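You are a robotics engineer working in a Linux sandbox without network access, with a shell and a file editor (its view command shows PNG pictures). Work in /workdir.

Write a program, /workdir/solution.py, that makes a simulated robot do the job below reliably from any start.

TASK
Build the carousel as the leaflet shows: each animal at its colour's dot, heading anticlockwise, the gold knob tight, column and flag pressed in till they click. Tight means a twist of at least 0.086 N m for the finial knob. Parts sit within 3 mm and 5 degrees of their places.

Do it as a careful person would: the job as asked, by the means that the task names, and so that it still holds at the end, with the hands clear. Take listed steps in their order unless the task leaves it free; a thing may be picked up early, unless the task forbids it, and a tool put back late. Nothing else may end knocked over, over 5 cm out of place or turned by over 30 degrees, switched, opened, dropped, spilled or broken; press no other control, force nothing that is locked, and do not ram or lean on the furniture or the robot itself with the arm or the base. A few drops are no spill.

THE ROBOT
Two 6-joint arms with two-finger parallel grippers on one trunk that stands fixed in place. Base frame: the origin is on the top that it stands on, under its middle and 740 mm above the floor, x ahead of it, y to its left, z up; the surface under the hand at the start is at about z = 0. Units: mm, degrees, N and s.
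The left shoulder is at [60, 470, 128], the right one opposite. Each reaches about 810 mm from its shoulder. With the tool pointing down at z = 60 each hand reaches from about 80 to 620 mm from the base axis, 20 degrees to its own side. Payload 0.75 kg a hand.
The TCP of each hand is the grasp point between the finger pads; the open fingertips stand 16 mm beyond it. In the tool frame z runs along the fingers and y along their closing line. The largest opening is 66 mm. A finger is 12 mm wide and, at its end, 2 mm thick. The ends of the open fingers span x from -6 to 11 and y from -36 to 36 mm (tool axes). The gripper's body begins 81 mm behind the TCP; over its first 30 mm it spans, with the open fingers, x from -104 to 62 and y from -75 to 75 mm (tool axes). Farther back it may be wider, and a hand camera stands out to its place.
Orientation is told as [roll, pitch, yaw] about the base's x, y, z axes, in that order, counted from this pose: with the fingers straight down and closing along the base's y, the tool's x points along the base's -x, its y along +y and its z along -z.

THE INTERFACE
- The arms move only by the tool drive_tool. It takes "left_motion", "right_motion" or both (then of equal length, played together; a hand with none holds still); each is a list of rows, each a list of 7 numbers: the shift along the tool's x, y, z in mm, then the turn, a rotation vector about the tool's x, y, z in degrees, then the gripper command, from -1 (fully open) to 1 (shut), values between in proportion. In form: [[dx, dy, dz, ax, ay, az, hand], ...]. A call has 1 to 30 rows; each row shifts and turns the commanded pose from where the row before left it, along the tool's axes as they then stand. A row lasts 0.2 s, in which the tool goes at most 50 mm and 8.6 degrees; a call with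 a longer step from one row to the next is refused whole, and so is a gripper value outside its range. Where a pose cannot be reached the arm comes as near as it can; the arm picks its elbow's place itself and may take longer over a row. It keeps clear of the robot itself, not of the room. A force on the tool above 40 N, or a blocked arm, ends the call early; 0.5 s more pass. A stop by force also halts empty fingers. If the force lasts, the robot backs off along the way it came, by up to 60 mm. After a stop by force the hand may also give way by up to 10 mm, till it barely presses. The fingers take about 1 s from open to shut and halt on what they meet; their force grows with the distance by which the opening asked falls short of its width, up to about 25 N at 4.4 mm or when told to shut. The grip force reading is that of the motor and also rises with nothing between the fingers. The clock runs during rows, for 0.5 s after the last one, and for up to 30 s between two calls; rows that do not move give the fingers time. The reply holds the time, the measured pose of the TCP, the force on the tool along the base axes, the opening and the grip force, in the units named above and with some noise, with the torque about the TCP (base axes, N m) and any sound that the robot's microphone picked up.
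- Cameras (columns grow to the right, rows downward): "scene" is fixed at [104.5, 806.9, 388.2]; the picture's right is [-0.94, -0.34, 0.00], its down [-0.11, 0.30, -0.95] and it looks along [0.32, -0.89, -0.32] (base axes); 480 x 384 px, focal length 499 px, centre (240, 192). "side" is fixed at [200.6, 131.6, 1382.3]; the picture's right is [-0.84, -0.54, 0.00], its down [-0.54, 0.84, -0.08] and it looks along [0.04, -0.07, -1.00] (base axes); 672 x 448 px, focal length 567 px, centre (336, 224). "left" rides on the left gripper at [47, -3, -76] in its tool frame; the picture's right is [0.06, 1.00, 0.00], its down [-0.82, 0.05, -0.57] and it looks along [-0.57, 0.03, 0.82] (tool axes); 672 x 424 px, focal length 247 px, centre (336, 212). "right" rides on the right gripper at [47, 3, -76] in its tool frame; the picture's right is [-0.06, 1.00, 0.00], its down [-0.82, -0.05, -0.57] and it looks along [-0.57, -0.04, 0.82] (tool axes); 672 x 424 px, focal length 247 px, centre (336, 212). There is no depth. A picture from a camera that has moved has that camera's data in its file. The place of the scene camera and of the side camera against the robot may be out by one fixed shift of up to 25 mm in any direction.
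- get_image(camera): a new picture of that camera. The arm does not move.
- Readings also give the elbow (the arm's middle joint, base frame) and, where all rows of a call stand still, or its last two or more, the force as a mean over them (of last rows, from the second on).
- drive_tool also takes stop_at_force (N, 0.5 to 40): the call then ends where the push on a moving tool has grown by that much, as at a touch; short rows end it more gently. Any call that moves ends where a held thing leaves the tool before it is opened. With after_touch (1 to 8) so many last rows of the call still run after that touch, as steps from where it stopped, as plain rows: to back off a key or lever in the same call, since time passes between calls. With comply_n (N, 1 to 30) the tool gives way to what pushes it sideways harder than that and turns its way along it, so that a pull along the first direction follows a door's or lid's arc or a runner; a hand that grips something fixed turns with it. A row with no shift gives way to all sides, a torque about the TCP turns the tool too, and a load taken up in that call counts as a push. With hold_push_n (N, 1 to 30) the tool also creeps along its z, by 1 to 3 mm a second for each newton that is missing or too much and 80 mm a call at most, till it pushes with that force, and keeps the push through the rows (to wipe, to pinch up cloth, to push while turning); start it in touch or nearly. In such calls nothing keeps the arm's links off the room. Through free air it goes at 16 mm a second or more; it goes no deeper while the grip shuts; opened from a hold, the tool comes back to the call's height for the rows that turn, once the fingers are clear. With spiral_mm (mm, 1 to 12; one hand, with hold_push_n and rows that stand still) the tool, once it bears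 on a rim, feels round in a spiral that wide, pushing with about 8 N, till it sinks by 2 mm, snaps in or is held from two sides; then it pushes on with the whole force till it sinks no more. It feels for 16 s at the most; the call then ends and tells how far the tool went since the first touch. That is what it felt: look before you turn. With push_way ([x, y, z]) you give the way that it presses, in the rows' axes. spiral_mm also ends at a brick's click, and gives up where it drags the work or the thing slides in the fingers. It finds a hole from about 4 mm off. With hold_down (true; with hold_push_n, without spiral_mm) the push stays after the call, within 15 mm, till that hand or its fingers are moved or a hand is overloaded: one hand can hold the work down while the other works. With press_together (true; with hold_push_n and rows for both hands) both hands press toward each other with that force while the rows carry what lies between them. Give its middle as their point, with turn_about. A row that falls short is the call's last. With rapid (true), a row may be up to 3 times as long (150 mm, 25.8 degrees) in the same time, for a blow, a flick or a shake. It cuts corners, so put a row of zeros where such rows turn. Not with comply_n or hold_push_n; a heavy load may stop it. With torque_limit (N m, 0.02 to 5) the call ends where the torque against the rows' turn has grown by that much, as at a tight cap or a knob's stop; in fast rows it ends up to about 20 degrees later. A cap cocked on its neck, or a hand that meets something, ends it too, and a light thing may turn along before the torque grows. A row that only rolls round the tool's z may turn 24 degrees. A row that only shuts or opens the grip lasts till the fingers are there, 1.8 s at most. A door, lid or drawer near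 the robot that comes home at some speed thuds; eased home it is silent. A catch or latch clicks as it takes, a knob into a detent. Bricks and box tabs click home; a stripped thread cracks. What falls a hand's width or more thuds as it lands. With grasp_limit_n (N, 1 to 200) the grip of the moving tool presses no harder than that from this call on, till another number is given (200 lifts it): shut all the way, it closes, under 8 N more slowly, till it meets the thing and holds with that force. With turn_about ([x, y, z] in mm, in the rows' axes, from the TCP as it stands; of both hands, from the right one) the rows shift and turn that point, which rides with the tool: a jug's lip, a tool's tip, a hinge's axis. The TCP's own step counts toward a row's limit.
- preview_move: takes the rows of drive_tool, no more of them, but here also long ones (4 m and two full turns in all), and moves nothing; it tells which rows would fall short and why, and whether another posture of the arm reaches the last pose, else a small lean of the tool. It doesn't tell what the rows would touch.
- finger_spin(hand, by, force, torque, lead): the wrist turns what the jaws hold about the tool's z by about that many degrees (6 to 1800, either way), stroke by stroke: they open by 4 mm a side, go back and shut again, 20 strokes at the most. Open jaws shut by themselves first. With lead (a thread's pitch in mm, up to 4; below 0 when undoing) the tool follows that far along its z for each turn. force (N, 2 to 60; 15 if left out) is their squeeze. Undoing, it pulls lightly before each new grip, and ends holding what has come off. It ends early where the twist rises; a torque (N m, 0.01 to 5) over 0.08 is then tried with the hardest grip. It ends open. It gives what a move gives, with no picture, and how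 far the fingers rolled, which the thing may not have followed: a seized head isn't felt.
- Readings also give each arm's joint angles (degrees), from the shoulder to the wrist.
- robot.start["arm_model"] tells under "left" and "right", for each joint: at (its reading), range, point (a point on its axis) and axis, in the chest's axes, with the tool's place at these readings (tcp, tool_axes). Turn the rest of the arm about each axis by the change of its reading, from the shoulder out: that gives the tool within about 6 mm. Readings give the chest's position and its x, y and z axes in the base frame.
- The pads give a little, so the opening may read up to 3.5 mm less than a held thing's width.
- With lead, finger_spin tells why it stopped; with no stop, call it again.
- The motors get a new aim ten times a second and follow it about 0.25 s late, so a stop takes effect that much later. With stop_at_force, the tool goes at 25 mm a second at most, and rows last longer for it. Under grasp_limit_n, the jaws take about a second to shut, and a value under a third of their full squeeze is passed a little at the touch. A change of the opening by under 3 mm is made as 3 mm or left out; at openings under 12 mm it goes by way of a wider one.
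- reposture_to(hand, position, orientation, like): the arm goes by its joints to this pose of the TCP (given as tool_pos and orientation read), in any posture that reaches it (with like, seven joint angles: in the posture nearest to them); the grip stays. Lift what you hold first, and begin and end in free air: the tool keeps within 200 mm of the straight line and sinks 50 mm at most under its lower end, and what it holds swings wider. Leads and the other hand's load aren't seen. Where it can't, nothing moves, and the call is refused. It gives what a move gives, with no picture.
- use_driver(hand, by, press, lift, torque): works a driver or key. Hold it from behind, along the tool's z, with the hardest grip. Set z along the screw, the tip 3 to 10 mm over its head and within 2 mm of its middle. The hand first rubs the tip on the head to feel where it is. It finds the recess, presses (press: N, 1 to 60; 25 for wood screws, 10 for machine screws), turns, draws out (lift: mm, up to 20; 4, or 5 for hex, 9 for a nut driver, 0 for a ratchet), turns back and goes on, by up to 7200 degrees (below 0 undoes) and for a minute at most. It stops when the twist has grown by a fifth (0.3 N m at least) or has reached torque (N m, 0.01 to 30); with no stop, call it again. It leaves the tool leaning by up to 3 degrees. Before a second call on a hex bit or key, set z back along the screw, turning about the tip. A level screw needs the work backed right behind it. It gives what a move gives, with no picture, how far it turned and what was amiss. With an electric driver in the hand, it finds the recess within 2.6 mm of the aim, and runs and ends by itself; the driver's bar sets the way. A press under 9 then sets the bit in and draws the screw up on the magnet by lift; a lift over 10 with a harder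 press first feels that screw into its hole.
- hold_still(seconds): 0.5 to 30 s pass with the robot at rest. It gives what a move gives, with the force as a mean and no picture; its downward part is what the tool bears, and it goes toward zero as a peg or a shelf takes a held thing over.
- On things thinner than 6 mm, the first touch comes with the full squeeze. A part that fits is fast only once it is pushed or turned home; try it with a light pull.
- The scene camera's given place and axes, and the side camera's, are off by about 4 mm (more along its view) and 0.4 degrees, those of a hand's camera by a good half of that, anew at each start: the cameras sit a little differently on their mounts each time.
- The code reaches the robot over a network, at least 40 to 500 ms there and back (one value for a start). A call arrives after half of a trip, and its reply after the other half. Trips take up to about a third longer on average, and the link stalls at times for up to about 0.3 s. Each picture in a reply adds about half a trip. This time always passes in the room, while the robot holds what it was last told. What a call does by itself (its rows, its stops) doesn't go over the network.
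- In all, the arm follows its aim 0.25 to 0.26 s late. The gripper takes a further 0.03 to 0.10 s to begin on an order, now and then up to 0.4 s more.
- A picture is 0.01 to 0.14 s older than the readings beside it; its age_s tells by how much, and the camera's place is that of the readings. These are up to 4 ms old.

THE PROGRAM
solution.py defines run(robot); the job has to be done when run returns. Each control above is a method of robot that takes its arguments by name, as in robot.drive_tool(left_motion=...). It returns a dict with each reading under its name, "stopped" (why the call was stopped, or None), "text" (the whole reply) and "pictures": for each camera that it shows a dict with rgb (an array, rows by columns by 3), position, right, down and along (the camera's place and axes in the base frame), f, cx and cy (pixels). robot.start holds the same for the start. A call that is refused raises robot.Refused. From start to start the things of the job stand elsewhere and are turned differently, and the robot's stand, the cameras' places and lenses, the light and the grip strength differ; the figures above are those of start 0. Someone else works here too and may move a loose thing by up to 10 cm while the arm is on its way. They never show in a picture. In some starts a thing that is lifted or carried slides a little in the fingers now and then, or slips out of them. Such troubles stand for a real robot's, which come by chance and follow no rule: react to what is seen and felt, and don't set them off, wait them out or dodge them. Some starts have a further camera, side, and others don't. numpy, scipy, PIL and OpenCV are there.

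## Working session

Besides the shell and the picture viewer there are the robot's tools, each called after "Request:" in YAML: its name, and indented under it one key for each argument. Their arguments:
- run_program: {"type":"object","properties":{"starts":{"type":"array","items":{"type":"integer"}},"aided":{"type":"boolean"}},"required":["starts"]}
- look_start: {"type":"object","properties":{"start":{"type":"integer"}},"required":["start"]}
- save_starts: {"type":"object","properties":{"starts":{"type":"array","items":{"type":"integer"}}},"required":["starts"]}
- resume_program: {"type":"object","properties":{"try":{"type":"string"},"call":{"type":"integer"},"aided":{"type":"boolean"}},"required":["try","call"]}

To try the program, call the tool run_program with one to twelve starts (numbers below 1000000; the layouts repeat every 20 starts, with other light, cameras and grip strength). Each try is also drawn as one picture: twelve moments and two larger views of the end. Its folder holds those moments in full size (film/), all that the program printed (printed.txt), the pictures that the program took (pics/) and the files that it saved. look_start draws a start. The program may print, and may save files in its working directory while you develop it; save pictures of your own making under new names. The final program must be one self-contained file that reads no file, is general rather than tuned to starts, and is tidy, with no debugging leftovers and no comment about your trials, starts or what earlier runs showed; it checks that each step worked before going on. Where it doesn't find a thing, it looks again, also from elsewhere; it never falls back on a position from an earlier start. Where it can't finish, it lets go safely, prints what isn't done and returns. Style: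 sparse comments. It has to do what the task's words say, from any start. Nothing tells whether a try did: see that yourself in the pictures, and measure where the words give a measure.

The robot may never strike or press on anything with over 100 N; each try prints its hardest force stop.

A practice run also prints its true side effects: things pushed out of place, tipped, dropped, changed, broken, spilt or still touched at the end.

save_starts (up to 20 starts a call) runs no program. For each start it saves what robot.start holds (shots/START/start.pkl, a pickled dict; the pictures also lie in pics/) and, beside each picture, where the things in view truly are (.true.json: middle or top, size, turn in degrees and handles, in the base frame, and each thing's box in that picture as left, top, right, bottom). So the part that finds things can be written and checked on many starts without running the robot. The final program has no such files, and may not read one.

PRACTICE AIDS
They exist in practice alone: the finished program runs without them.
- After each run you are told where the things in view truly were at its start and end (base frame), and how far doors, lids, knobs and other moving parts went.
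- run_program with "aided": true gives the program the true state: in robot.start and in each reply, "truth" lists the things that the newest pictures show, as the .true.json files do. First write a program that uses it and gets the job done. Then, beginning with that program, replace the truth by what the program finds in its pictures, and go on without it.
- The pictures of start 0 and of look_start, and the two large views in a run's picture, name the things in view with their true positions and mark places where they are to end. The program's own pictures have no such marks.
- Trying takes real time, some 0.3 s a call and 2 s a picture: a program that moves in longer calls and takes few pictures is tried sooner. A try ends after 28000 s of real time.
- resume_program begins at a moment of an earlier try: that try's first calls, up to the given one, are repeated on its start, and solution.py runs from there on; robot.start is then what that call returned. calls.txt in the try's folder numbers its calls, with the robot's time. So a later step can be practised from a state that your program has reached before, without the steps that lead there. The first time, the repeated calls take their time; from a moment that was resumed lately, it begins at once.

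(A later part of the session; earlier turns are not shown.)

View /tmp/m.png

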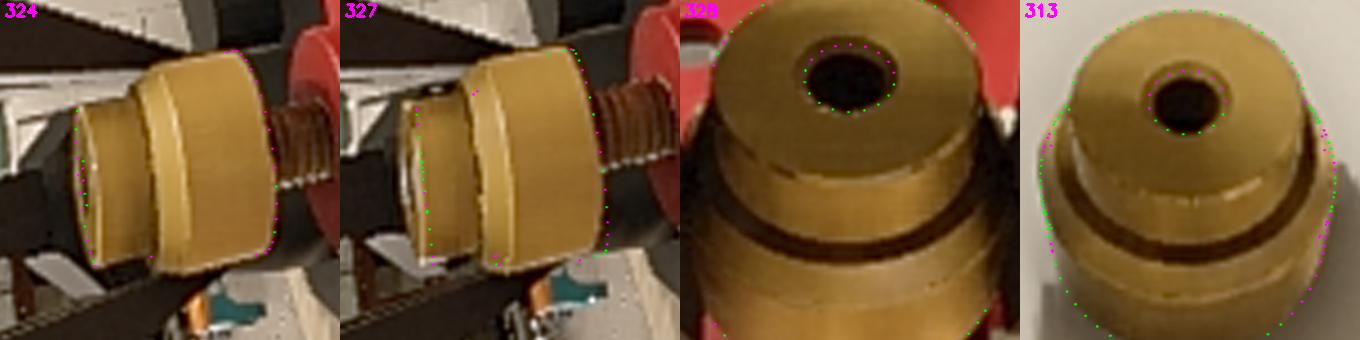

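```bash
cd /workdir/dev; mkdir -p v3; cp geom.py kin.py kit.py world.py motion.py sight.py plan.py task.py devlog.py v3/; cat mock.py
```

```text
"python3 mock.py layout[,layout] [seed] [drop rate] : runs ../solution.py on a fake robot with mocked picture fits"
import sys,os,pickle,json,glob,time,traceback,numpy as np
os.makedirs('/tmp/mock',exist_ok=True)
SRC=open(os.environ.get('SOL','/workdir/solution.py')).read()
def go(layout,seed,rate):
    d='/tmp/mock/%d_%d'%(layout,seed); os.makedirs(d,exist_ok=True); os.chdir(d)
    import types; M=types.ModuleType('sol'); sys.modules['sol']=M; G=M.__dict__
    exec(compile(SRC,'solution.py','exec'),G); globals().update({k:v for k,v in G.items() if k not in('go','time','__name__','os','sys')})
    rng=np.random.default_rng(seed+100*layout); note=lambda *a:(G['say'] if 'say' in G else print)('MOCK',*a)
    if 'checkpoint' in G: G['checkpoint']=lambda rig,tag:G['say']('== checkpoint',rig.n,tag,'t=%.0f'%rig.time); G['finish']=lambda:0
    tr={}
    for f in glob.glob('/workdir/shots/%d/pics/*.true.json'%layout):
        for t in json.load(open(f))['things']: tr[t['name']+('' if 'tray' not in t['name'] else str(t['centre'][1]>0))]=t
    P=lambda t:pose([*t['centre'][:2],0],rz(t['yaw']))
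    L,R=P(tr['carousel parts trayTrue']),P(tr['carousel parts trayFalse'])
    class B:
        def __init__(s,name,kind,T): s.name,s.kind,s.T,s.seat=name,kind,T,None
    W=[B('plinth',PLINTH,P(tr['carousel plinth']))]+[B(n,ANIMALS[n],L@pose([*p,4])) for n,p in dict(elephant=(-53,-80),tiger=(53,-80),turtle=(-53,-15),tapir=(57,-15)).items()]
    W+=[B('pole',POLE,L@pose([x,70,4])) for x in(-84,-28,28,84)]+[B('canopy',CANOPY,R@pose([20,34,4],rz(10))),B('column',COLUMN,R@pose([-80,-82,4])),B('knob',KNOB,R@pose([0,-100,4])),B('flag',FLAG,R@pose([75,-90,4]))]
    sh=DECK-PEG+SHOULDER
    def seats(b):
        k=b.kind
        if k is POLE: return [pose([*polar(75,90*i+45),22]) for i in range(4)]
        if b.name in ANIMALS: i=list(ANIMALS).index(b.name); return [pose([*polar(55,90*i),22],rz(90*i+90))]
        return [pose(UP*{'column':DECK-PEG,'canopy':sh,'knob':sh+HUB_TOP,'flag':sh+HUB_TOP+KNOB_TOP-FLAG.depth}[b.name])]
    class Robot:
        class Refused(Exception): pass
        def __init__(s):
            s.start=pickle.load(open('/workdir/shots/%d/start.pkl'%layout,'rb')); s.t=0; s.a={}; s.knocks={}; s.n=0; s.cpu=time.process_time()
            s.start['truth']=[tr['carousel plinth']]
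            for h in('left','right'):
                T=tool_reading(s.start,h); c=Chain(s.start['arm_model'][h],np.array([0,0,128.]))
                s.a[h]=types.SimpleNamespace(T=T,cmd=T,c=c,q=c.joints(T),open=66.,held=None,F=np.zeros(3),M=inv(T)@picture_pose(s.start['pictures'][h]))
        def reply(s,text='time',stopped=None):
            s.t+=min(30,time.process_time()-s.cpu)+.8; s.cpu=time.process_time(); s.n+=1
            r=dict(time=s.t,text=text,stopped=stopped,pictures={})
            for h,a in s.a.items():
                r.update({h+'_tool_pos':list(a.T[:3,3]),h+'_orientation':list(Rotation.from_matrix(a.T[:3,:3]@DOWN_POSE).as_euler('xyz',degrees=True)),h+'_opening':a.open,h+'_contact_force':list(a.F),h+'_wrist_torque':[0,0,getattr(a,'tw',0)],h+'_joint angles':[0]*7})
            return r
        def get_image(s,camera):
            a=s.a[camera]; C=a.T@a.M; r=s.reply()
            return dict(text='time',stopped=None,pictures={camera:dict(s.start['pictures'][camera],position=C[:3,3],right=C[:3,0],down=C[:3,1],along=C[:3,2])})
        def reposture_to(s,hand,**k): s.a[hand].cmd=s.a[hand].T; return s.reply()
        def hold_still(s,seconds): return s.reply()
        def finger_spin(s,hand,by,force,torque,lead):
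            a=s.a[hand]; b=a.held or s.last; a.held=None; s.last=b; home=(W[0].T@seats(b)[0])[2,3]
            dz=min(b.T[2,3]-home,by/360*2); b.T=above(b.T,-dz); a.T=a.cmd=above(a.T,-dz); a.q=a.c.joints(a.T); a.open=38; s.t+=by/40
            b.tight=b.T[2,3]-home<.01
            return s.reply('the twist rose' if b.tight else 'no stop')
        def fall(s,b,at):
            for i in range(200):
                ways=b.kind.lying()+b.kind.standing()[:3]*b.kind.stands
                T=pose([*(at[:2]+rng.normal(size=2)*(20+i)),0])@ways[rng.integers(len(ways))]
                X=apply(T,b.kind.cloud)
                if 100<T[0,3]<420 and min(cKDTree(apply(o.T,o.kind.cloud)[:,:2]).query(X[:,:2])[0].min() for o in W if o is not b)>4 and norm(T[:2,3]-W[0].T[:2,3])>90: break
            b.T=T; note('fell',b.name,T[:3,3],'tilt %.0f'%tilt_of(T))
        def drive_tool(s,left_motion=None,right_motion=None,**o):
            h='left' if left_motion else 'right'; a=s.a[h]; text=''; rows=left_motion or right_motion
            assert 0<len(rows)<=30
            for row in rows:
                assert norm(row[:3])<=50 and norm(row[3:6])<=8.6 and abs(row[6])<=1,row
                s.t+=.2; a.cmd=a.cmd@pose(row[:3],rot(np.radians(row[3:6]))); q=a.c.joints(a.cmd)
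                if a.c.room(q)<-9 or q[2]==0: note('OUT OF REACH',h,np.degrees(q))
                band=np.radians([.12,.8,.42,.1,.25,.2]); q=np.clip(a.q,q-band,q+band); T=a.c.tool(q); a.F=np.zeros(3); b=a.held
                if b:
                    X=T@a.rel; low=-apply(X,b.kind.hull)[:,2].min(); S=min([W[0].T@x for x in seats(b)],key=lambda S:norm(S[:2,3]-X[:2,3]))
                    off=norm(S[:2,3]-X[:2,3]); yaw=abs(wrap(yaw_of(inv(S)@X),{'column':90,'flag':1}.get(b.name,b.kind.period or 1)))
                    if off<25 and X[2,3]>S[2,3]-15:
                        b.inside=X[2,3]<S[2,3]+b.kind.depth and(getattr(b,'inside',0) or off<1.1 and yaw<3)
                        low=S[2,3]-X[2,3]+(b.kind.depth if not b.inside else max(0,6-getattr(b,'turn',0)/180) if b.name=='knob' else 0)
                        if b.name=='knob' and b.inside and row[5]>.4:
                            b.turn=getattr(b,'turn',0)+row[5]; low=max(low,0) if b.turn>1080 else S[2,3]-X[2,3]+6-b.turn/180; T=above(T,min(low,0))
                            a.tw=max(0,b.turn-1080)*.03+.03; b.tight=a.tw>.13
                            if a.tw>.03+o.get('torque_limit',9): a.cmd=a.T; return s.reply('twist; the commanded pose is now the measured one','twist')
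                    if low>0: a.F[2]=2.3*low; T=above(T,low); q=a.c.joints(T)
                    if getattr(b,'inside',0) and off>.4: T=pose(np.r_[S[:2,3]-X[:2,3],0]*(1-.4/off))@T; q=a.c.joints(T)
                    if b.name in('column','flag') and getattr(b,'inside',0) and a.F[2]>15 and not getattr(b,'snap',0): b.snap=1; text+='heard: snap\n'
                    b.T=T@a.rel
                a.q,a.T=q,T
                if b and len(rows)>12 and T[2,3]>120 and rng.random()<rate/25:
                    a.held=None; a.open=0; a.cmd=a.T; s.fall(b,T[:3,3]); return s.reply('the held thing left the tool; the commanded pose is now the measured one','left')
                want=33*(1-row[6])
                if b and want>a.open+1:
                    a.held=None
                    if getattr(b,'inside',0): b.T=turned_like(pose(b.T[:3,3]),b.T); b.seat=S
                    elif low<-6 or tilt_of(b.T)>8 and tilt_of(b.T)<80: note('LET GO',b.name,low,tilt_of(b.T)); s.fall(b,b.T[:3,3])
                if not a.held:
                    for c in W[:0:-1] if want<a.open-1 else ():
                        X=apply(inv(T)@c.T,c.kind.cloud); X=X[(abs(X[:,0])<8)&(X[:,2]<16)&(X[:,2]>-15)&(abs(X[:,1])<a.open/2+2)]
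                        if len(X) and np.ptp(X[:,1])>want: a.held,a.rel,want=c,inv(T)@c.T,np.ptp(X[:,1])-1.5; c.seat=None; break
                    a.open=want
                for c in W:
                    if c is not a.held:
                        g=box_distance(hand_boxes(a.open),apply(inv(T)@c.T,c.kind.cloud)) if norm(c.T[:3,3]-T[:3,3])<330 else 9
                        if g<-.7 and (c.name,s.n) not in s.knocks: s.knocks[c.name,s.n]=g; note('KNOCK',h,c.name,round(g,1),'call',s.n)
            return s.reply(text.strip() or 'time')
    robot=Robot()
    def vinit(s,p,node):
        s.f,s.centre,s.corner,s.node,s.covered=p['f'],np.array([p['cx'],p['cy']])-.5,np.array([671,423]),node,None; s.true=picture_pose(p)
    View.__init__=vinit; View.cover=lambda s,b:0
    def body(pieces): return [b for b in W if any(pieces[-1] is p for p in b.kind.pieces+b.kind.holder)]
    def finit(s,view,pieces,guess,doubt,others,rng):
        s.T,s.quality=guess,0.; e=Edges(view,pieces,guess,others); s.count=len(e); Fit.last=s
        if s.count<12: return
        fix=view.node.T@inv(view.true); opts=[]
        for b in body(pieces):
            T=fix@b.T; p=90 if b.kind is PLINTH or pieces[0] is SQUARE_PEG else b.kind.period
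            for X in [T@pose(R=rz(y)) for y in range(0,360,p)] if p else [turned_like(T,guess)]:
                d=between(guess,X); opts.append((d@np.linalg.solve(doubt+spread(1.5,1.5),d),X))
        chi,T=min(opts,key=lambda o:o[0]); s.edges=e; s.good=np.ones(len(e),bool); s.quality=.2
        if chi>30: return
        J=view.slopes(apply(guess,e.X),e.n,guess[:3,3]); info=J.T@J/(.09*(2+s.count/40))
        s.T=s.seen=T; s.quality=.85; s.info=np.linalg.solve(np.eye(6)+info@Fit.FLOOR,info)
    Fit.__init__=finit
    def scan(view,pieces,rests,centre,reach,keep):
        out=[]
        for b in body(pieces):
            T=view.node.T@inv(view.true)@b.T
            if (abs(T[:2,3]-centre[:2])<reach).all() and view.shows(view.project(apply(T,b.kind.middle))) and any(abs(tilt_of(r)-tilt_of(T))<20 and abs(T[2,3]-centre[2]-r[2,3])<15 for r in rests): out.append(T)
        return out
    def orient(rig,view,p): p.local=p.local@pose(R=rz(90*round(yaw_of(inv(p.T)@W[0].T)/90)))
    G.update(scan=scan,orient=orient,miscount=lambda *a:0,peg_marks=lambda rig,view,c,T:np.cos(np.radians(4*(PEG_TURNS-yaw_of(inv(T)@W[10].T)))))
    t0=time.time()
    try: G['run'](robot)
    except Exception: traceback.print_exc(limit=-3)
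    out=open('out.txt').read().splitlines() if 'say' in G else []
    print('layout',layout,'seed',seed,'t=%.0f calls %d cpu %.0f'%(robot.t,robot.n,time.time()-t0),'seated',sum(b.seat is not None or getattr(b,'tight',0) for b in W),'knocks',len(robot.knocks),flush=True)
    for l in [l for l in out if l.startswith(('TROUBLE','MOCK','CRASH'))][:int(os.environ.get('N',8))]: print('    ',l[:150],flush=True)
for l in sys.argv[1].split(','): go(int(l),int(sys.argv[2]) if len(sys.argv)>2 else 0,float(sys.argv[3]) if len(sys.argv)>3 else 0)
```

```bash
cd /workdir/dev && wc -l *.py && cat geom.py kin.py
```

```text
     6 build.py
     8 cl.py
    11 d1.py
    14 d2.py
    22 d3.py
    80 devlog.py
    55 explore_base.py
    15 fitdbg.py
    11 g1.py
     8 g2.py
     7 g3.py
    12 g4.py
   253 geom.py
    16 ins.py
    13 k1.py
     7 k2.py
    18 k3.py
    13 k4.py
    12 k5.py
    14 k6.py
     9 k7.py
     7 k8.py
    18 k9.py
    45 kin.py
    41 kin1.py
    14 kin2.py
   186 kit.py
   124 kit_v1.py
   129 mock.py
    13 mont.py
   365 motion.py
   316 motion_v1.py
    68 off.py
    17 ov.py
    41 p1.py
    14 pl1.py
    60 pl2.py
    36 pl3.py
   114 plan.py
    64 refine.py
    13 rend.py
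   170 sight.py
    92 sight_v1.py
   501 task.py
    20 tru.py
    73 vis0.py
   361 world.py
   348 world_v1.py
    51 x1.py
    57 x2.py
    27 x3.py
     9 x4.py
    18 x5.py
    26 x6.py
    21 x7.py
    85 x8.py
    14 x9.py
     3 xm.py
    11 z1.py
    29 z2.py
    13 z3.py
    12 zoom.py
  4230 total
import functools
import itertools

import cv2
import numpy as np
from scipy.sparse.csgraph import dijkstra
from scipy.spatial import ConvexHull, cKDTree
from scipy.spatial.transform import Rotation

UP = np.array([0.0, 0.0, 1.0])
DOWN_POSE = np.diag([-1.0, 1.0, -1.0])


# ---------------------------------------------------------------- poses

def rot(vec):
    return cv2.Rodrigues(np.asarray(vec, float))[0]


def rotvec(R):
    return Rotation.from_matrix(R).as_rotvec()


def rz(deg):
    return rot(UP * np.radians(deg))


def pose(p=(0, 0, 0), R=None):
    T = np.eye(4)
    T[:3, 3] = p
    if R is not None:
        T[:3, :3] = R
    return T


def inv(T):
    return pose(-T[:3, :3].T @ T[:3, 3], T[:3, :3].T)


def apply(T, X):
    return np.asarray(X, float) @ T[:3, :3].T + T[:3, 3]


def nudge(T, d):
    """T shifted by d[:3] and turned about its own origin by d[3:], in the outer axes."""
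    return pose(T[:3, 3] + d[:3], rot(d[3:]) @ T[:3, :3])


def between(A, B):
    """The nudge that takes A to B."""
    return np.r_[B[:3, 3] - A[:3, 3], rotvec(B[:3, :3] @ A[:3, :3].T)]


def blend(A, B, share):
    return nudge(A, between(A, B) * share)


def above(T, by):
    return pose(UP * by) @ T


def behind(T, by):
    return T @ pose(-UP * by)


def leaning(p, heading, lean):
    """A tool pose whose camera faces the heading, with the fingers swung that way by the lean."""
    return pose(p, rz(heading) @ rot([0, -np.radians(lean), 0]) @ DOWN_POSE)


def yaw_of(T):
    return np.degrees(np.arctan2(T[1, 0] - T[0, 1], T[0, 0] + T[1, 1]))


def turned_like(T, other):
    """T turned about its own z till it matches the other pose best."""
    return T @ pose(R=rz(yaw_of(inv(T) @ other)))


def tilt_of(T):
    return np.degrees(np.arccos(np.clip(T[2, 2], -1, 1)))


def wrap(deg, period=360.0):
    return (deg + period / 2) % period - period / 2


def polar(r, deg):
    a = np.radians(deg)
    return np.stack([r * np.cos(a), r * np.sin(a)], -1)


def unit(v):
    return v / np.maximum(np.linalg.norm(v, axis=-1, keepdims=True), 1e-9)


def norm(v):
    return float(np.linalg.norm(v))


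def apart(A, B, mm, deg):
    """How far two poses differ, in steps of that shift or that turn."""
    d = between(A, B)
    return max(norm(d[:3]) / mm, np.degrees(norm(d[3:])) / deg)


def spread(mm, deg):
    """The covariance of a nudge with these standard deviations."""
    return np.diag(np.r_[np.broadcast_to(mm, 3), np.radians(np.broadcast_to(deg, 3))] ** 2)


# ---------------------------------------------------------------- solids

def slab(o, D, lo, hi):
    with np.errstate(divide='ignore', invalid='ignore'):
        a, b = (lo - o) / D, (hi - o) / D
    return np.minimum(a, b), np.maximum(a, b)


class Cone:
    """A frustum along z, perhaps with painted sectors: (count, first middle, width, paint)."""

    def __init__(self, r0, r1, z0, z1, paint, at=(0, 0), sectors=None):
        self.r0, self.r1, self.z0, self.z1 = r0, r1, z0, z1
        self.paint, self.sectors = paint, sectors
        self.at = np.array([at[0], at[1], 0.0])
        self.slope = (r1 - r0) / (z1 - z0)
        self.middle = self.at + UP * (z0 + z1) / 2
        self.size = np.hypot(max(r0, r1), (z1 - z0) / 2)

    def hit(self, o, D):
        o = o - self.at
        ta, tb = slab(o[2], D[:, 2], self.z0, self.z1)
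        r, dr = self.r0 + self.slope * (o[2] - self.z0), self.slope * D[:, 2]
        a = D[:, 0] ** 2 + D[:, 1] ** 2 - dr ** 2
        b = D[:, :2] @ o[:2] - r * dr
        c = o[:2] @ o[:2] - r * r
        with np.errstate(divide='ignore', invalid='ignore'):
            t = (-b - np.sqrt(b * b - a * c)) / a
            t = np.where(a * ta * ta + 2 * b * ta + c <= 0, ta, t)
            return np.where((t >= ta) & (t <= tb) & (t > 0), t, np.inf)

    def paint_at(self, X):
        if not self.sectors:
            return self.paint
        count, first, width, paint = self.sectors
        off = wrap(np.degrees(np.arctan2(X[:, 1], X[:, 0])) - first, 360 / count)
        return np.where(abs(off) < width / 2, paint, self.paint)

    def points(self):
        n = int(np.hypot(self.z1 - self.z0, self.r1 - self.r0) / 4) + 2
        rings = zip(np.linspace(self.r0, self.r1, n), np.linspace(self.z0, self.z1, n))
        return self.at + [[*polar(r, a), z] for r, z in rings for a in np.arange(0, 360, 360 / max(6, int(1.5 * r)))]

    def curves(self, o, step):
        out = []
        for r, z in [(self.r0, self.z0), (self.r1, self.z1)][int(self.z1 - self.z0 < 0.3):]:
            a = np.linspace(0, 360, max(12, int(6.3 * r / step)), endpoint=False)
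            out.append((np.c_[polar(r, a), z + 0 * a], np.c_[polar(1, a + 90), 0 * a]))
        n = int(np.hypot(self.z1 - self.z0, self.r1 - self.r0) / step + 0.5)
        if n:
            z = self.z0 + (np.arange(n) + 0.5) / n * (self.z1 - self.z0)
            r = self.r0 + self.slope * (z - self.z0)
            o = o - self.at
            c = (self.r0 + self.slope * (o[2] - self.z0)) / max(norm(o[:2]), 1e-6)
            sides = []
            if abs(c) < 1:
                sides = list(np.degrees(np.arctan2(o[1], o[0]) + np.arccos(c) * np.array([1, -1])))
            if self.sectors:
                count, first, width, _ = self.sectors
                sides += [first + k * 360 / count + s * width / 2 for k in range(count) for s in (1, -1)]
            for a in sides:
                out.append((np.c_[polar(r, a), z], np.tile(unit(np.r_[polar(self.slope, a), 1]), (n, 1))))
        return np.vstack([x for x, _ in out]) + self.at, np.vstack([t for _, t in out])


class Plate:
    """A polygon (further loops are holes) drawn out from lo to hi; axes names its u, v and depth."""
    FINE = 4

    def __init__(self, loops, lo, hi, paint, axes='xyz'):
        self.loops = [np.array(loop, float).reshape(-1, 2) for loop in loops]
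        self.paint = paint
        self.M = np.eye(3)[['xyz'.index(a) for a in axes]]
        self.lo = np.r_[self.loops[0].min(0), lo]
        self.hi = np.r_[self.loops[0].max(0), hi]
        self.middle = (self.lo + self.hi) / 2 @ self.M
        self.size = norm(self.hi - self.lo) / 2
        w, h = ((self.hi - self.lo)[:2] * self.FINE + 2).astype(int)
        self.mask = np.zeros((h, w), np.uint8)
        cv2.fillPoly(self.mask, [np.rint((p - self.lo[:2]) * self.FINE).astype(np.int32) for p in self.loops], 1)

    def hit(self, o, D):
        o, D = self.M @ o, D @ self.M.T
        ta, tb = slab(o, D, self.lo, self.hi)
        ta, tb = ta.max(1), tb.min(1)
        out = np.full(len(D), np.inf)
        k = np.flatnonzero((ta <= tb) & (ta > 0))
        t = ta[k, None] + (tb - ta)[k, None] * np.linspace(0, 1, 12)
        uv = np.rint((o[:2] - self.lo[:2] + t[..., None] * D[k, None, :2]) * self.FINE).astype(int)
        out[k] = np.where(self.mask[uv[..., 1], uv[..., 0]], t, np.inf).min(1)
        return out

    def paint_at(self, X):
        return self.paint

    def points(self):
        loop = self.loops[0]
        rim = np.vstack([np.linspace(a, b, int(norm(b - a) / 4) + 2)[1:] for a, b in zip(loop, np.roll(loop, -1, 0))])
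        inner = np.argwhere(self.mask[::28, ::28])[:, ::-1] * 28 / self.FINE + self.lo[:2]
        depths = np.linspace(self.lo[2], self.hi[2], int((self.hi[2] - self.lo[2]) / 6) + 2)
        return np.array([[*p, w] for p in np.vstack([rim, inner]) for w in depths]) @ self.M

    def curves(self, o, step):
        X, T = [], []
        o, depth = self.M @ o, self.hi[2] - self.lo[2]
        for loop in self.loops:
            side = np.roll(loop, -1, 0) - loop
            length = np.linalg.norm(side, axis=1)
            ends = np.cumsum(length)
            s = np.linspace(0, ends[-1], max(12, int(ends[-1] / step)), endpoint=False) + step / 3
            k = np.searchsorted(ends, s % ends[-1])
            along = s % ends[-1] - (ends - length)[k]
            way = unit(side)
            sharp = (way * np.roll(way, 1, 0)).sum(1) < 0.7
            keep = ~(sharp[k] & (along < 1) | np.roll(sharp, -1)[k] & (length[k] - along < 1))
            P = (loop[k] + way[k] * along[:, None])[keep]
            for w in [self.lo[2], self.hi[2]][int(depth < 0.3):]:
                X.append(np.c_[P, np.full(len(P), w)])
                T.append(np.c_[way[k][keep], np.zeros(len(P))])
            facing = side[:, 0] * (o[1] - loop[:, 1]) > side[:, 1] * (o[0] - loop[:, 0])
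            n = int(depth / step)
            for corner in loop[facing != np.roll(facing, 1)] if n else []:
                X.append(np.c_[np.tile(corner, (n, 1)), self.lo[2] + (np.arange(n) + 0.5) / n * depth])
                T.append(np.tile(UP, (n, 1)))
        return np.vstack(X) @ self.M, np.vstack(T) @ self.M


def rect(x0, x1, y0, y1):
    return np.array([[x0, y0], [x1, y0], [x1, y1], [x0, y1]], float)


def block(x0, x1, y0, y1, z0, z1, paint):
    return Plate([rect(x0, x1, y0, y1)], z0, z1, paint)


def oval(u, v, a, b=None):
    return polar(1.003, np.linspace(0, 360, 32, endpoint=False)) * [a, b or a] + [u, v]


def bar(u0, v0, u1, v1, r):
    half = np.degrees(np.arctan2(v1 - v0, u1 - u0)) + np.linspace(-90, 90, 9)
    return np.vstack([polar(r, half) + [u1, v1], polar(r, half + 180) + [u0, v0]])
from geom import *


# ---------------------------------------------------------------- arms

class Chain:
    """An arm's geometry. Joints: azimuth, shoulder, elbow, forearm roll, wrist pitch, wrist roll (radians)."""
    LOW = np.radians([-170, -85, 14, -150, 15, -166])
    HIGH = np.radians([170, 78, 140, 150, 121, 166])

    def __init__(self, model, chest):
        point = np.array(model['point'], float) + chest
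        self.shoulder = point[1]
        self.upper = norm(point[3] - point[1])
        self.fore = norm(point[5] - point[3])
        self.hand = norm(np.array(model['tcp']) + chest - point[5])

    def joints(self, T):
        """The joint angles for a tool pose; beyond reach the elbow's angle comes out as zero."""
        d = T[:3, 3] - self.hand * T[:3, 2] - self.shoulder
        far = min(norm(d), self.upper + self.fore)
        azimuth = np.arctan2(d[1], d[0])
        elbow = np.arccos(np.clip((far ** 2 - self.upper ** 2 - self.fore ** 2) / (2 * self.upper * self.fore), -1, 1))
        shoulder = np.arctan2(norm(d[:2]), d[2]) - np.arctan2(self.fore * np.sin(elbow),
                                                              self.upper + self.fore * np.cos(elbow))
        W = (rot(UP * azimuth) @ rot([0, shoulder + elbow, 0])).T @ T[:3, :3]
        return np.array([azimuth, shoulder, elbow, np.arctan2(W[1, 2], W[0, 2]),
                         np.arccos(np.clip(W[2, 2], -1, 1)), np.arctan2(W[2, 1], -W[2, 0])])

    def frames(self, q):
        """A point on each joint's axis, the axes and the tool's pose."""
        R, p, points, axes = np.eye(3), self.shoulder, [], []
        for angle, k, length in zip(q, (2, 1, 1, 2, 1, 2), (0, self.upper, self.fore, 0, 0, self.hand)):
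            points.append(p)
            axes.append(R[:, k])
            R = R @ rot(np.eye(3)[k] * angle)
            p = p + length * R[:, 2]
        return np.array(points), np.array(axes), pose(p, R)

    def tool(self, q):
        return self.frames(q)[2]

    def room(self, q):
        """Degrees left to the nearest joint limit."""
        return np.degrees(min((q - self.LOW).min(), (self.HIGH - q).min()))
```

```bash
cd /workdir/dev && cat kit.py
```

```text
from kin import *


# ---------------------------------------------------------------- the kit

ANY, BLACK, HOLE, WOOD, RED, WHITE, YELLOW, GOLD, BLUE, PALE, GREEN, MOSS, ORANGE, HAND, BAND = range(15)
VAGUE = (BAND,)
SHADES = np.log(12 + np.array([
    (185, 165, 138), (35, 32, 30), (85, 55, 30), (220, 170, 105), (150, 30, 28), (205, 192, 172), (200, 150, 22),
    (165, 118, 38), (45, 82, 132), (110, 130, 145), (95, 155, 108), (45, 85, 52), (195, 88, 30), (30, 27, 24),
    (170, 90, 50)], float))


def contrast(a, b):
    """Weights on log RGB that tell paint b from paint a, mostly by hue, and the step to expect."""
    step = SHADES[b] - SHADES[a]
    grey = step.mean(-1, keepdims=True)
    dark = np.isin(a, (BLACK, HOLE, MOSS, HAND)) | np.isin(b, (BLACK, HOLE, MOSS, HAND))
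    weights = unit(np.where(dark[:, None], grey + 0 * step, step - 0.85 * grey))
    vague = np.isin(a, VAGUE) | np.isin(b, VAGUE)
    return weights, np.where(vague, 0, (weights * step).sum(-1))


class Grip:
    """A way to hold a part: the tool's pose in the part's frame; final if the part can be mounted so."""

    def __init__(self, T, width, cost, final):
        self.T, self.width, self.cost, self.final = T, width, cost, final


def grips(points, pad, width, best, leans, headings=range(0, 360, 15), final=True):
    """The earlier points and the leans near the best one are preferred."""
    return [Grip(behind(leaning(point, heading, lean), pad), width, 0.5 * i + abs(abs(lean) - best) / 20, final)
            for i, point in enumerate(points) for heading in headings for lean in leans]


ON_END, X_UP, Y_UP, Y_DOWN, UPSIDE_DOWN = (rot(np.radians(turn)) for turn in
                                           ((0, 0, 0), (0, -90, 0), (90, 0, 0), (-90, 0, 0), (180, 0, 0)))


class Kind:
    """A part's shape and how to handle it.

    It looks the same after a turn by period (0: round) and much the same after the twins' turns. It takes the
    upright grips where it stands and the side grips where it lies in one of its falls. Depth is how far it sinks
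    into its seat, and rise how far over the seat's mouth it is brought first.
    """

    def __init__(self, pieces, period, twins=(), span=None, step=15, holder=(), upright=(), falls=(), side=(),
                 stands=True, depth=0.0, rise=25.0):
        self.pieces, self.holder, self.period, self.step = pieces, list(holder), period, step
        self.twins, self.span = [pose(R=rz(yaw)) for yaw in twins], span or period or 1
        self.upright_grips, self.side_grips, self.falls, self.stands = upright, side, falls, stands
        self.depth, self.rise = depth, rise
        cloud = np.vstack([piece.points() for piece in pieces])
        self.cloud = cloud[np.unique(np.rint(cloud / 3.5), axis=0, return_index=True)[1]]
        self.middle = UP * cloud[:, 2].max() / 2
        self.hull = cloud[ConvexHull(cloud).vertices]

    def resting(self, R):
        """That attitude, on the ground and with the part's middle over the origin."""
        return pose(-np.r_[(R @ self.middle)[:2], (self.hull @ R[2]).min()], R)

    def standing(self):
        return [pose(R=rz(yaw)) for yaw in np.arange(0, self.span, self.step)]

    def lying(self):
        return [self.resting(rz(yaw) @ R) for R in self.falls for yaw in range(0, 360, 15)]


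DECK = 40.0
TRAY_FLOOR = 4.0
DOTS = ORANGE, GREEN, BLACK, BLUE


def plinth():
    rim, square, long, wide, hole, dot = 89.4, 11.3, 18.3, 7.2, 5.3, 7.9
    pieces = [Cone(90, 90, 0, DECK - 0.15, BAND), Cone(rim, rim, DECK - 0.15, DECK, WOOD),
              block(-square, square, -square, square, DECK, DECK + 0.05, HOLE)]
    for k, paint in enumerate(DOTS):
        pieces += [Cone(dot, dot, DECK + 0.25, DECK + 0.45, paint, polar(76, 90 * k)),
                   Cone(hole, hole, DECK, DECK + 0.05, HOLE, polar(75, 90 * k + 45)),
                   Plate([rect(55 - wide, 55 + wide, -long, long) @ rz(90 * k)[:2, :2].T], DECK, DECK + 0.05, HOLE)]
    return pieces


def animal(paint, shapes, mark, marks):
    """Heads along x, with the origin under the middle of its tab."""
    long, wide, thick = 17.4, 6.8, 7.0
    legs = [rect(-18.0, -9.4, 21, 40), rect(4.9, 13.8, 21, 40)]
    pieces = ([block(-long, long, -wide, wide, 0, 20.7, paint)]
              + [Plate([shape], -thick, thick, paint, 'xzy') for shape in legs + shapes]
              + [Plate([shape], y, y + 0.15, mark, 'xzy') for shape in marks for y in (-thick - 0.15, thick)])
    rails = [block(-17, 17, y, y + 5, 0, 8, BAND) for y in (-12.5, 7.5)]
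    ways = [grip for heading, side in ((0, 1), (180, -1)) for lean in range(-40, 56, 5)
            for grip in grips([(-2 - 6 * side * np.sign(lean), 0, 47)], 8, 2 * thick, 30, [lean], [heading])]
    by_tab = [grip for y in (-1, 1) for lean, z in ((45, 6), (50, 7), (55, 8), (90, 10), (-90, 10))
              for grip in grips([(0, 1.5 * y * (lean == abs(lean)), z)], 16, 2 * long, 50, [lean], [-90 * y], False)]
    return Kind(pieces, 360, twins=[180], holder=rails, upright=ways, falls=(Y_UP, Y_DOWN), side=by_tab, depth=18.0)


def tiger():
    return animal(ORANGE, [bar(-11.2, 45.2, 7.9, 45.2, 9.0), oval(17.6, 54.3, 10.0, 8.9), oval(13.7, 64.0, 3.0),
                           bar(-17.8, 47.4, -25.3, 54.6, 2.5), bar(-25.1, 53.9, -25.2, 64.0, 2.5)],
                  BLACK, [rect(-13.3, -10.6, 44.0, 52.8) + [7 * k, 0] for k in range(3)])


def elephant():
    return animal(BLUE, [oval(-3.1, 46.5, 18.6, 14.8), oval(14.7, 54.4, 10.9, 10.9), bar(23.2, 52.0, 26.9, 33.8, 3.4)],
                  PALE, [oval(8.8, 52.6, 6.0, 9.1)])


def turtle():
    spots = [oval(-13.9 + 11 * k, 37.4, 4.4) for k in range(3)] + [oval(-7.9 + 10 * k, 48.3, 4.4) for k in range(2)]
    return animal(GREEN, [oval(-2.9, 28.7, 21.9, 28.4)[:17], oval(23.0, 45.3, 6.8, 5.4),
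                          bar(13.3, 31.7, 22.1, 43.2, 3.3)], MOSS, spots)


def tapir():
    return animal(BLACK, [oval(-3.4, 46.7, 19.4, 13.4), oval(16.7, 48.1, 9.5, 7.1), bar(22.5, 47.6, 27.3, 41.2, 2.9),
                          oval(12.5, 59.8, 2.8, 4.3)],
                  WHITE, [oval(-9.3, 48.7, 11.9, 10.1)])


STRIPES = 26.9 + 15.1 * np.arange(-1, 6)
ASLANT = 45, 55, 70, 90, -45, -55, -70, -90


def pole():
    pieces = ([Cone(5, 5, 0, 112, WHITE), Cone(5, 2.2, 112, 118, WHITE)]
              + [Cone(5.05, 5.05, z - 3.5, z + 3.5, RED) for z in STRIPES[1:-1]])
    return Kind(pieces, 0, holder=[Cone(9, 9, 0, 22, BAND)], stands=False, depth=18.0,
                upright=grips([(0, 0, 75), (0, 0, 95)], 4, 10, 35, (20, 35, 50)), falls=[X_UP],
                side=[grip for lean in ASLANT
                      for grip in grips([(0, 0, 75)], 15.5 if abs(lean) < 60 else 13, 10, 55, [lean], [0, 180])])


PEG, SHOULDER, HUB_TOP, KNOB_TOP = 17.6, 103.6, 39.6, 23.6
SQUARE_PEG = block(-10.9, 10.9, -10.9, 10.9, 0, PEG, WOOD)


def column():
    """Its peg stays a vague round till its turn is known."""
    body, flange, dowel = 12.9, 15.9, 6.0
    pieces = [Cone(15, 15, 0, PEG, BAND), Cone(flange, flange, PEG, 25.6, YELLOW), Cone(body, body, 20, 98, YELLOW),
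              Cone(flange, flange, 95.9, SHOULDER, YELLOW), Cone(dowel, dowel, SHOULDER, 155.2, WOOD)]
    return Kind(pieces, 0, holder=[Cone(19, 19, 0, 16, BAND)], depth=PEG,
                upright=grips([(0, 0, SHOULDER + 12)], 8, 2 * dowel, 15, (5, 15, 25)),
                falls=[X_UP], side=grips([(0, 0, 55)], 8, 2 * body, 50, ASLANT, [0, 180]))


def canopy():
    a = np.linspace(0, 360, 96, endpoint=False)
    holes = [oval(*polar(75, 45 + 90 * k), 6.2) for k in range(4)]
    stripes = 8, -11.25, 22.5, WHITE
    plate, knee, waist, hub, bore = 8.0, 40.6, 15.1, 16.8, 6.4
    pieces = [Plate([polar(85.6 + 4.0 * abs(np.cos(np.radians(6 * a))), a)] + holes, 0, plate, RED),
              Cone(62.8, knee, plate, waist, RED, sectors=stripes), Cone(knee, 15, waist, 28.9, RED, sectors=stripes),
              Cone(hub, hub, 26, HUB_TOP, RED), Cone(bore, bore, 39.65, 39.75, BLACK)]
    ways = grips([(0, 0, 35)], 11, 2 * hub, 10, (0, 10, 20, 30))
    return Kind(pieces, 90, twins=[45], span=45, step=5, upright=ways, depth=51.6, rise=18)


def knob():
    base, rim, neck, bore = 14.9, 11.8, 11.0, 3.6
    pieces = [Cone(base, base, 0, rim, GOLD), Cone(base, 13.6, rim, 15.0, GOLD), Cone(neck, neck, 12, KNOB_TOP, GOLD),
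              Cone(bore, bore, 23.65, 23.75, BLACK)]
    ways = (grips([(0, 0, 8)], 12, 2 * base, 0, (0, 3, 6))
            + grips([(0, 0, 9)], 10, 2 * base, 15, (15, 30), final=False))
    aslant = (grips([(0, 0, 8)], 13, 2 * base, 50, (50, 90, -90), (0, 180), final=False)
              + grips([(0, 0, 7)], 11, 2 * base, 130, (130, -130), range(0, 360, 30), final=False))
    return Kind(pieces, 0, upright=ways, falls=(X_UP, UPSIDE_DOWN), side=aslant, depth=12.0, rise=14)


def flag():
    collar, stick, half, low = 7.8, 2.5, 1.5, 7.6
    pieces = [Cone(3, 3, 0, low, WOOD), Cone(collar, collar, low, 18.4, BLUE), Cone(stick, stick, 17, 47.2, WOOD),
              Plate([[(2, 30.6), (25.0, 38.0), (2, 45.6)]], -half, half, BLUE, 'xzy')]
    return Kind(pieces, 360, step=24, holder=[Cone(8, 8, 0, 7, BAND)], stands=False, depth=low, rise=18,
                upright=grips([(0, 0, 16)], 12, 2 * collar, 20, (10, 20, 30, 40)),
                falls=(Y_UP, Y_DOWN), side=grips([(0, 0, 15.5)], 13.5, 2 * collar, 50, ASLANT, range(60, 301, 15)))


PLINTH = Kind(plinth(), 360, span=90, step=6)
ANIMALS = {'tiger': tiger(), 'turtle': turtle(), 'tapir': tapir(), 'elephant': elephant()}
COLUMN, POLE, CANOPY, KNOB, FLAG = column(), pole(), canopy(), knob(), flag()
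```

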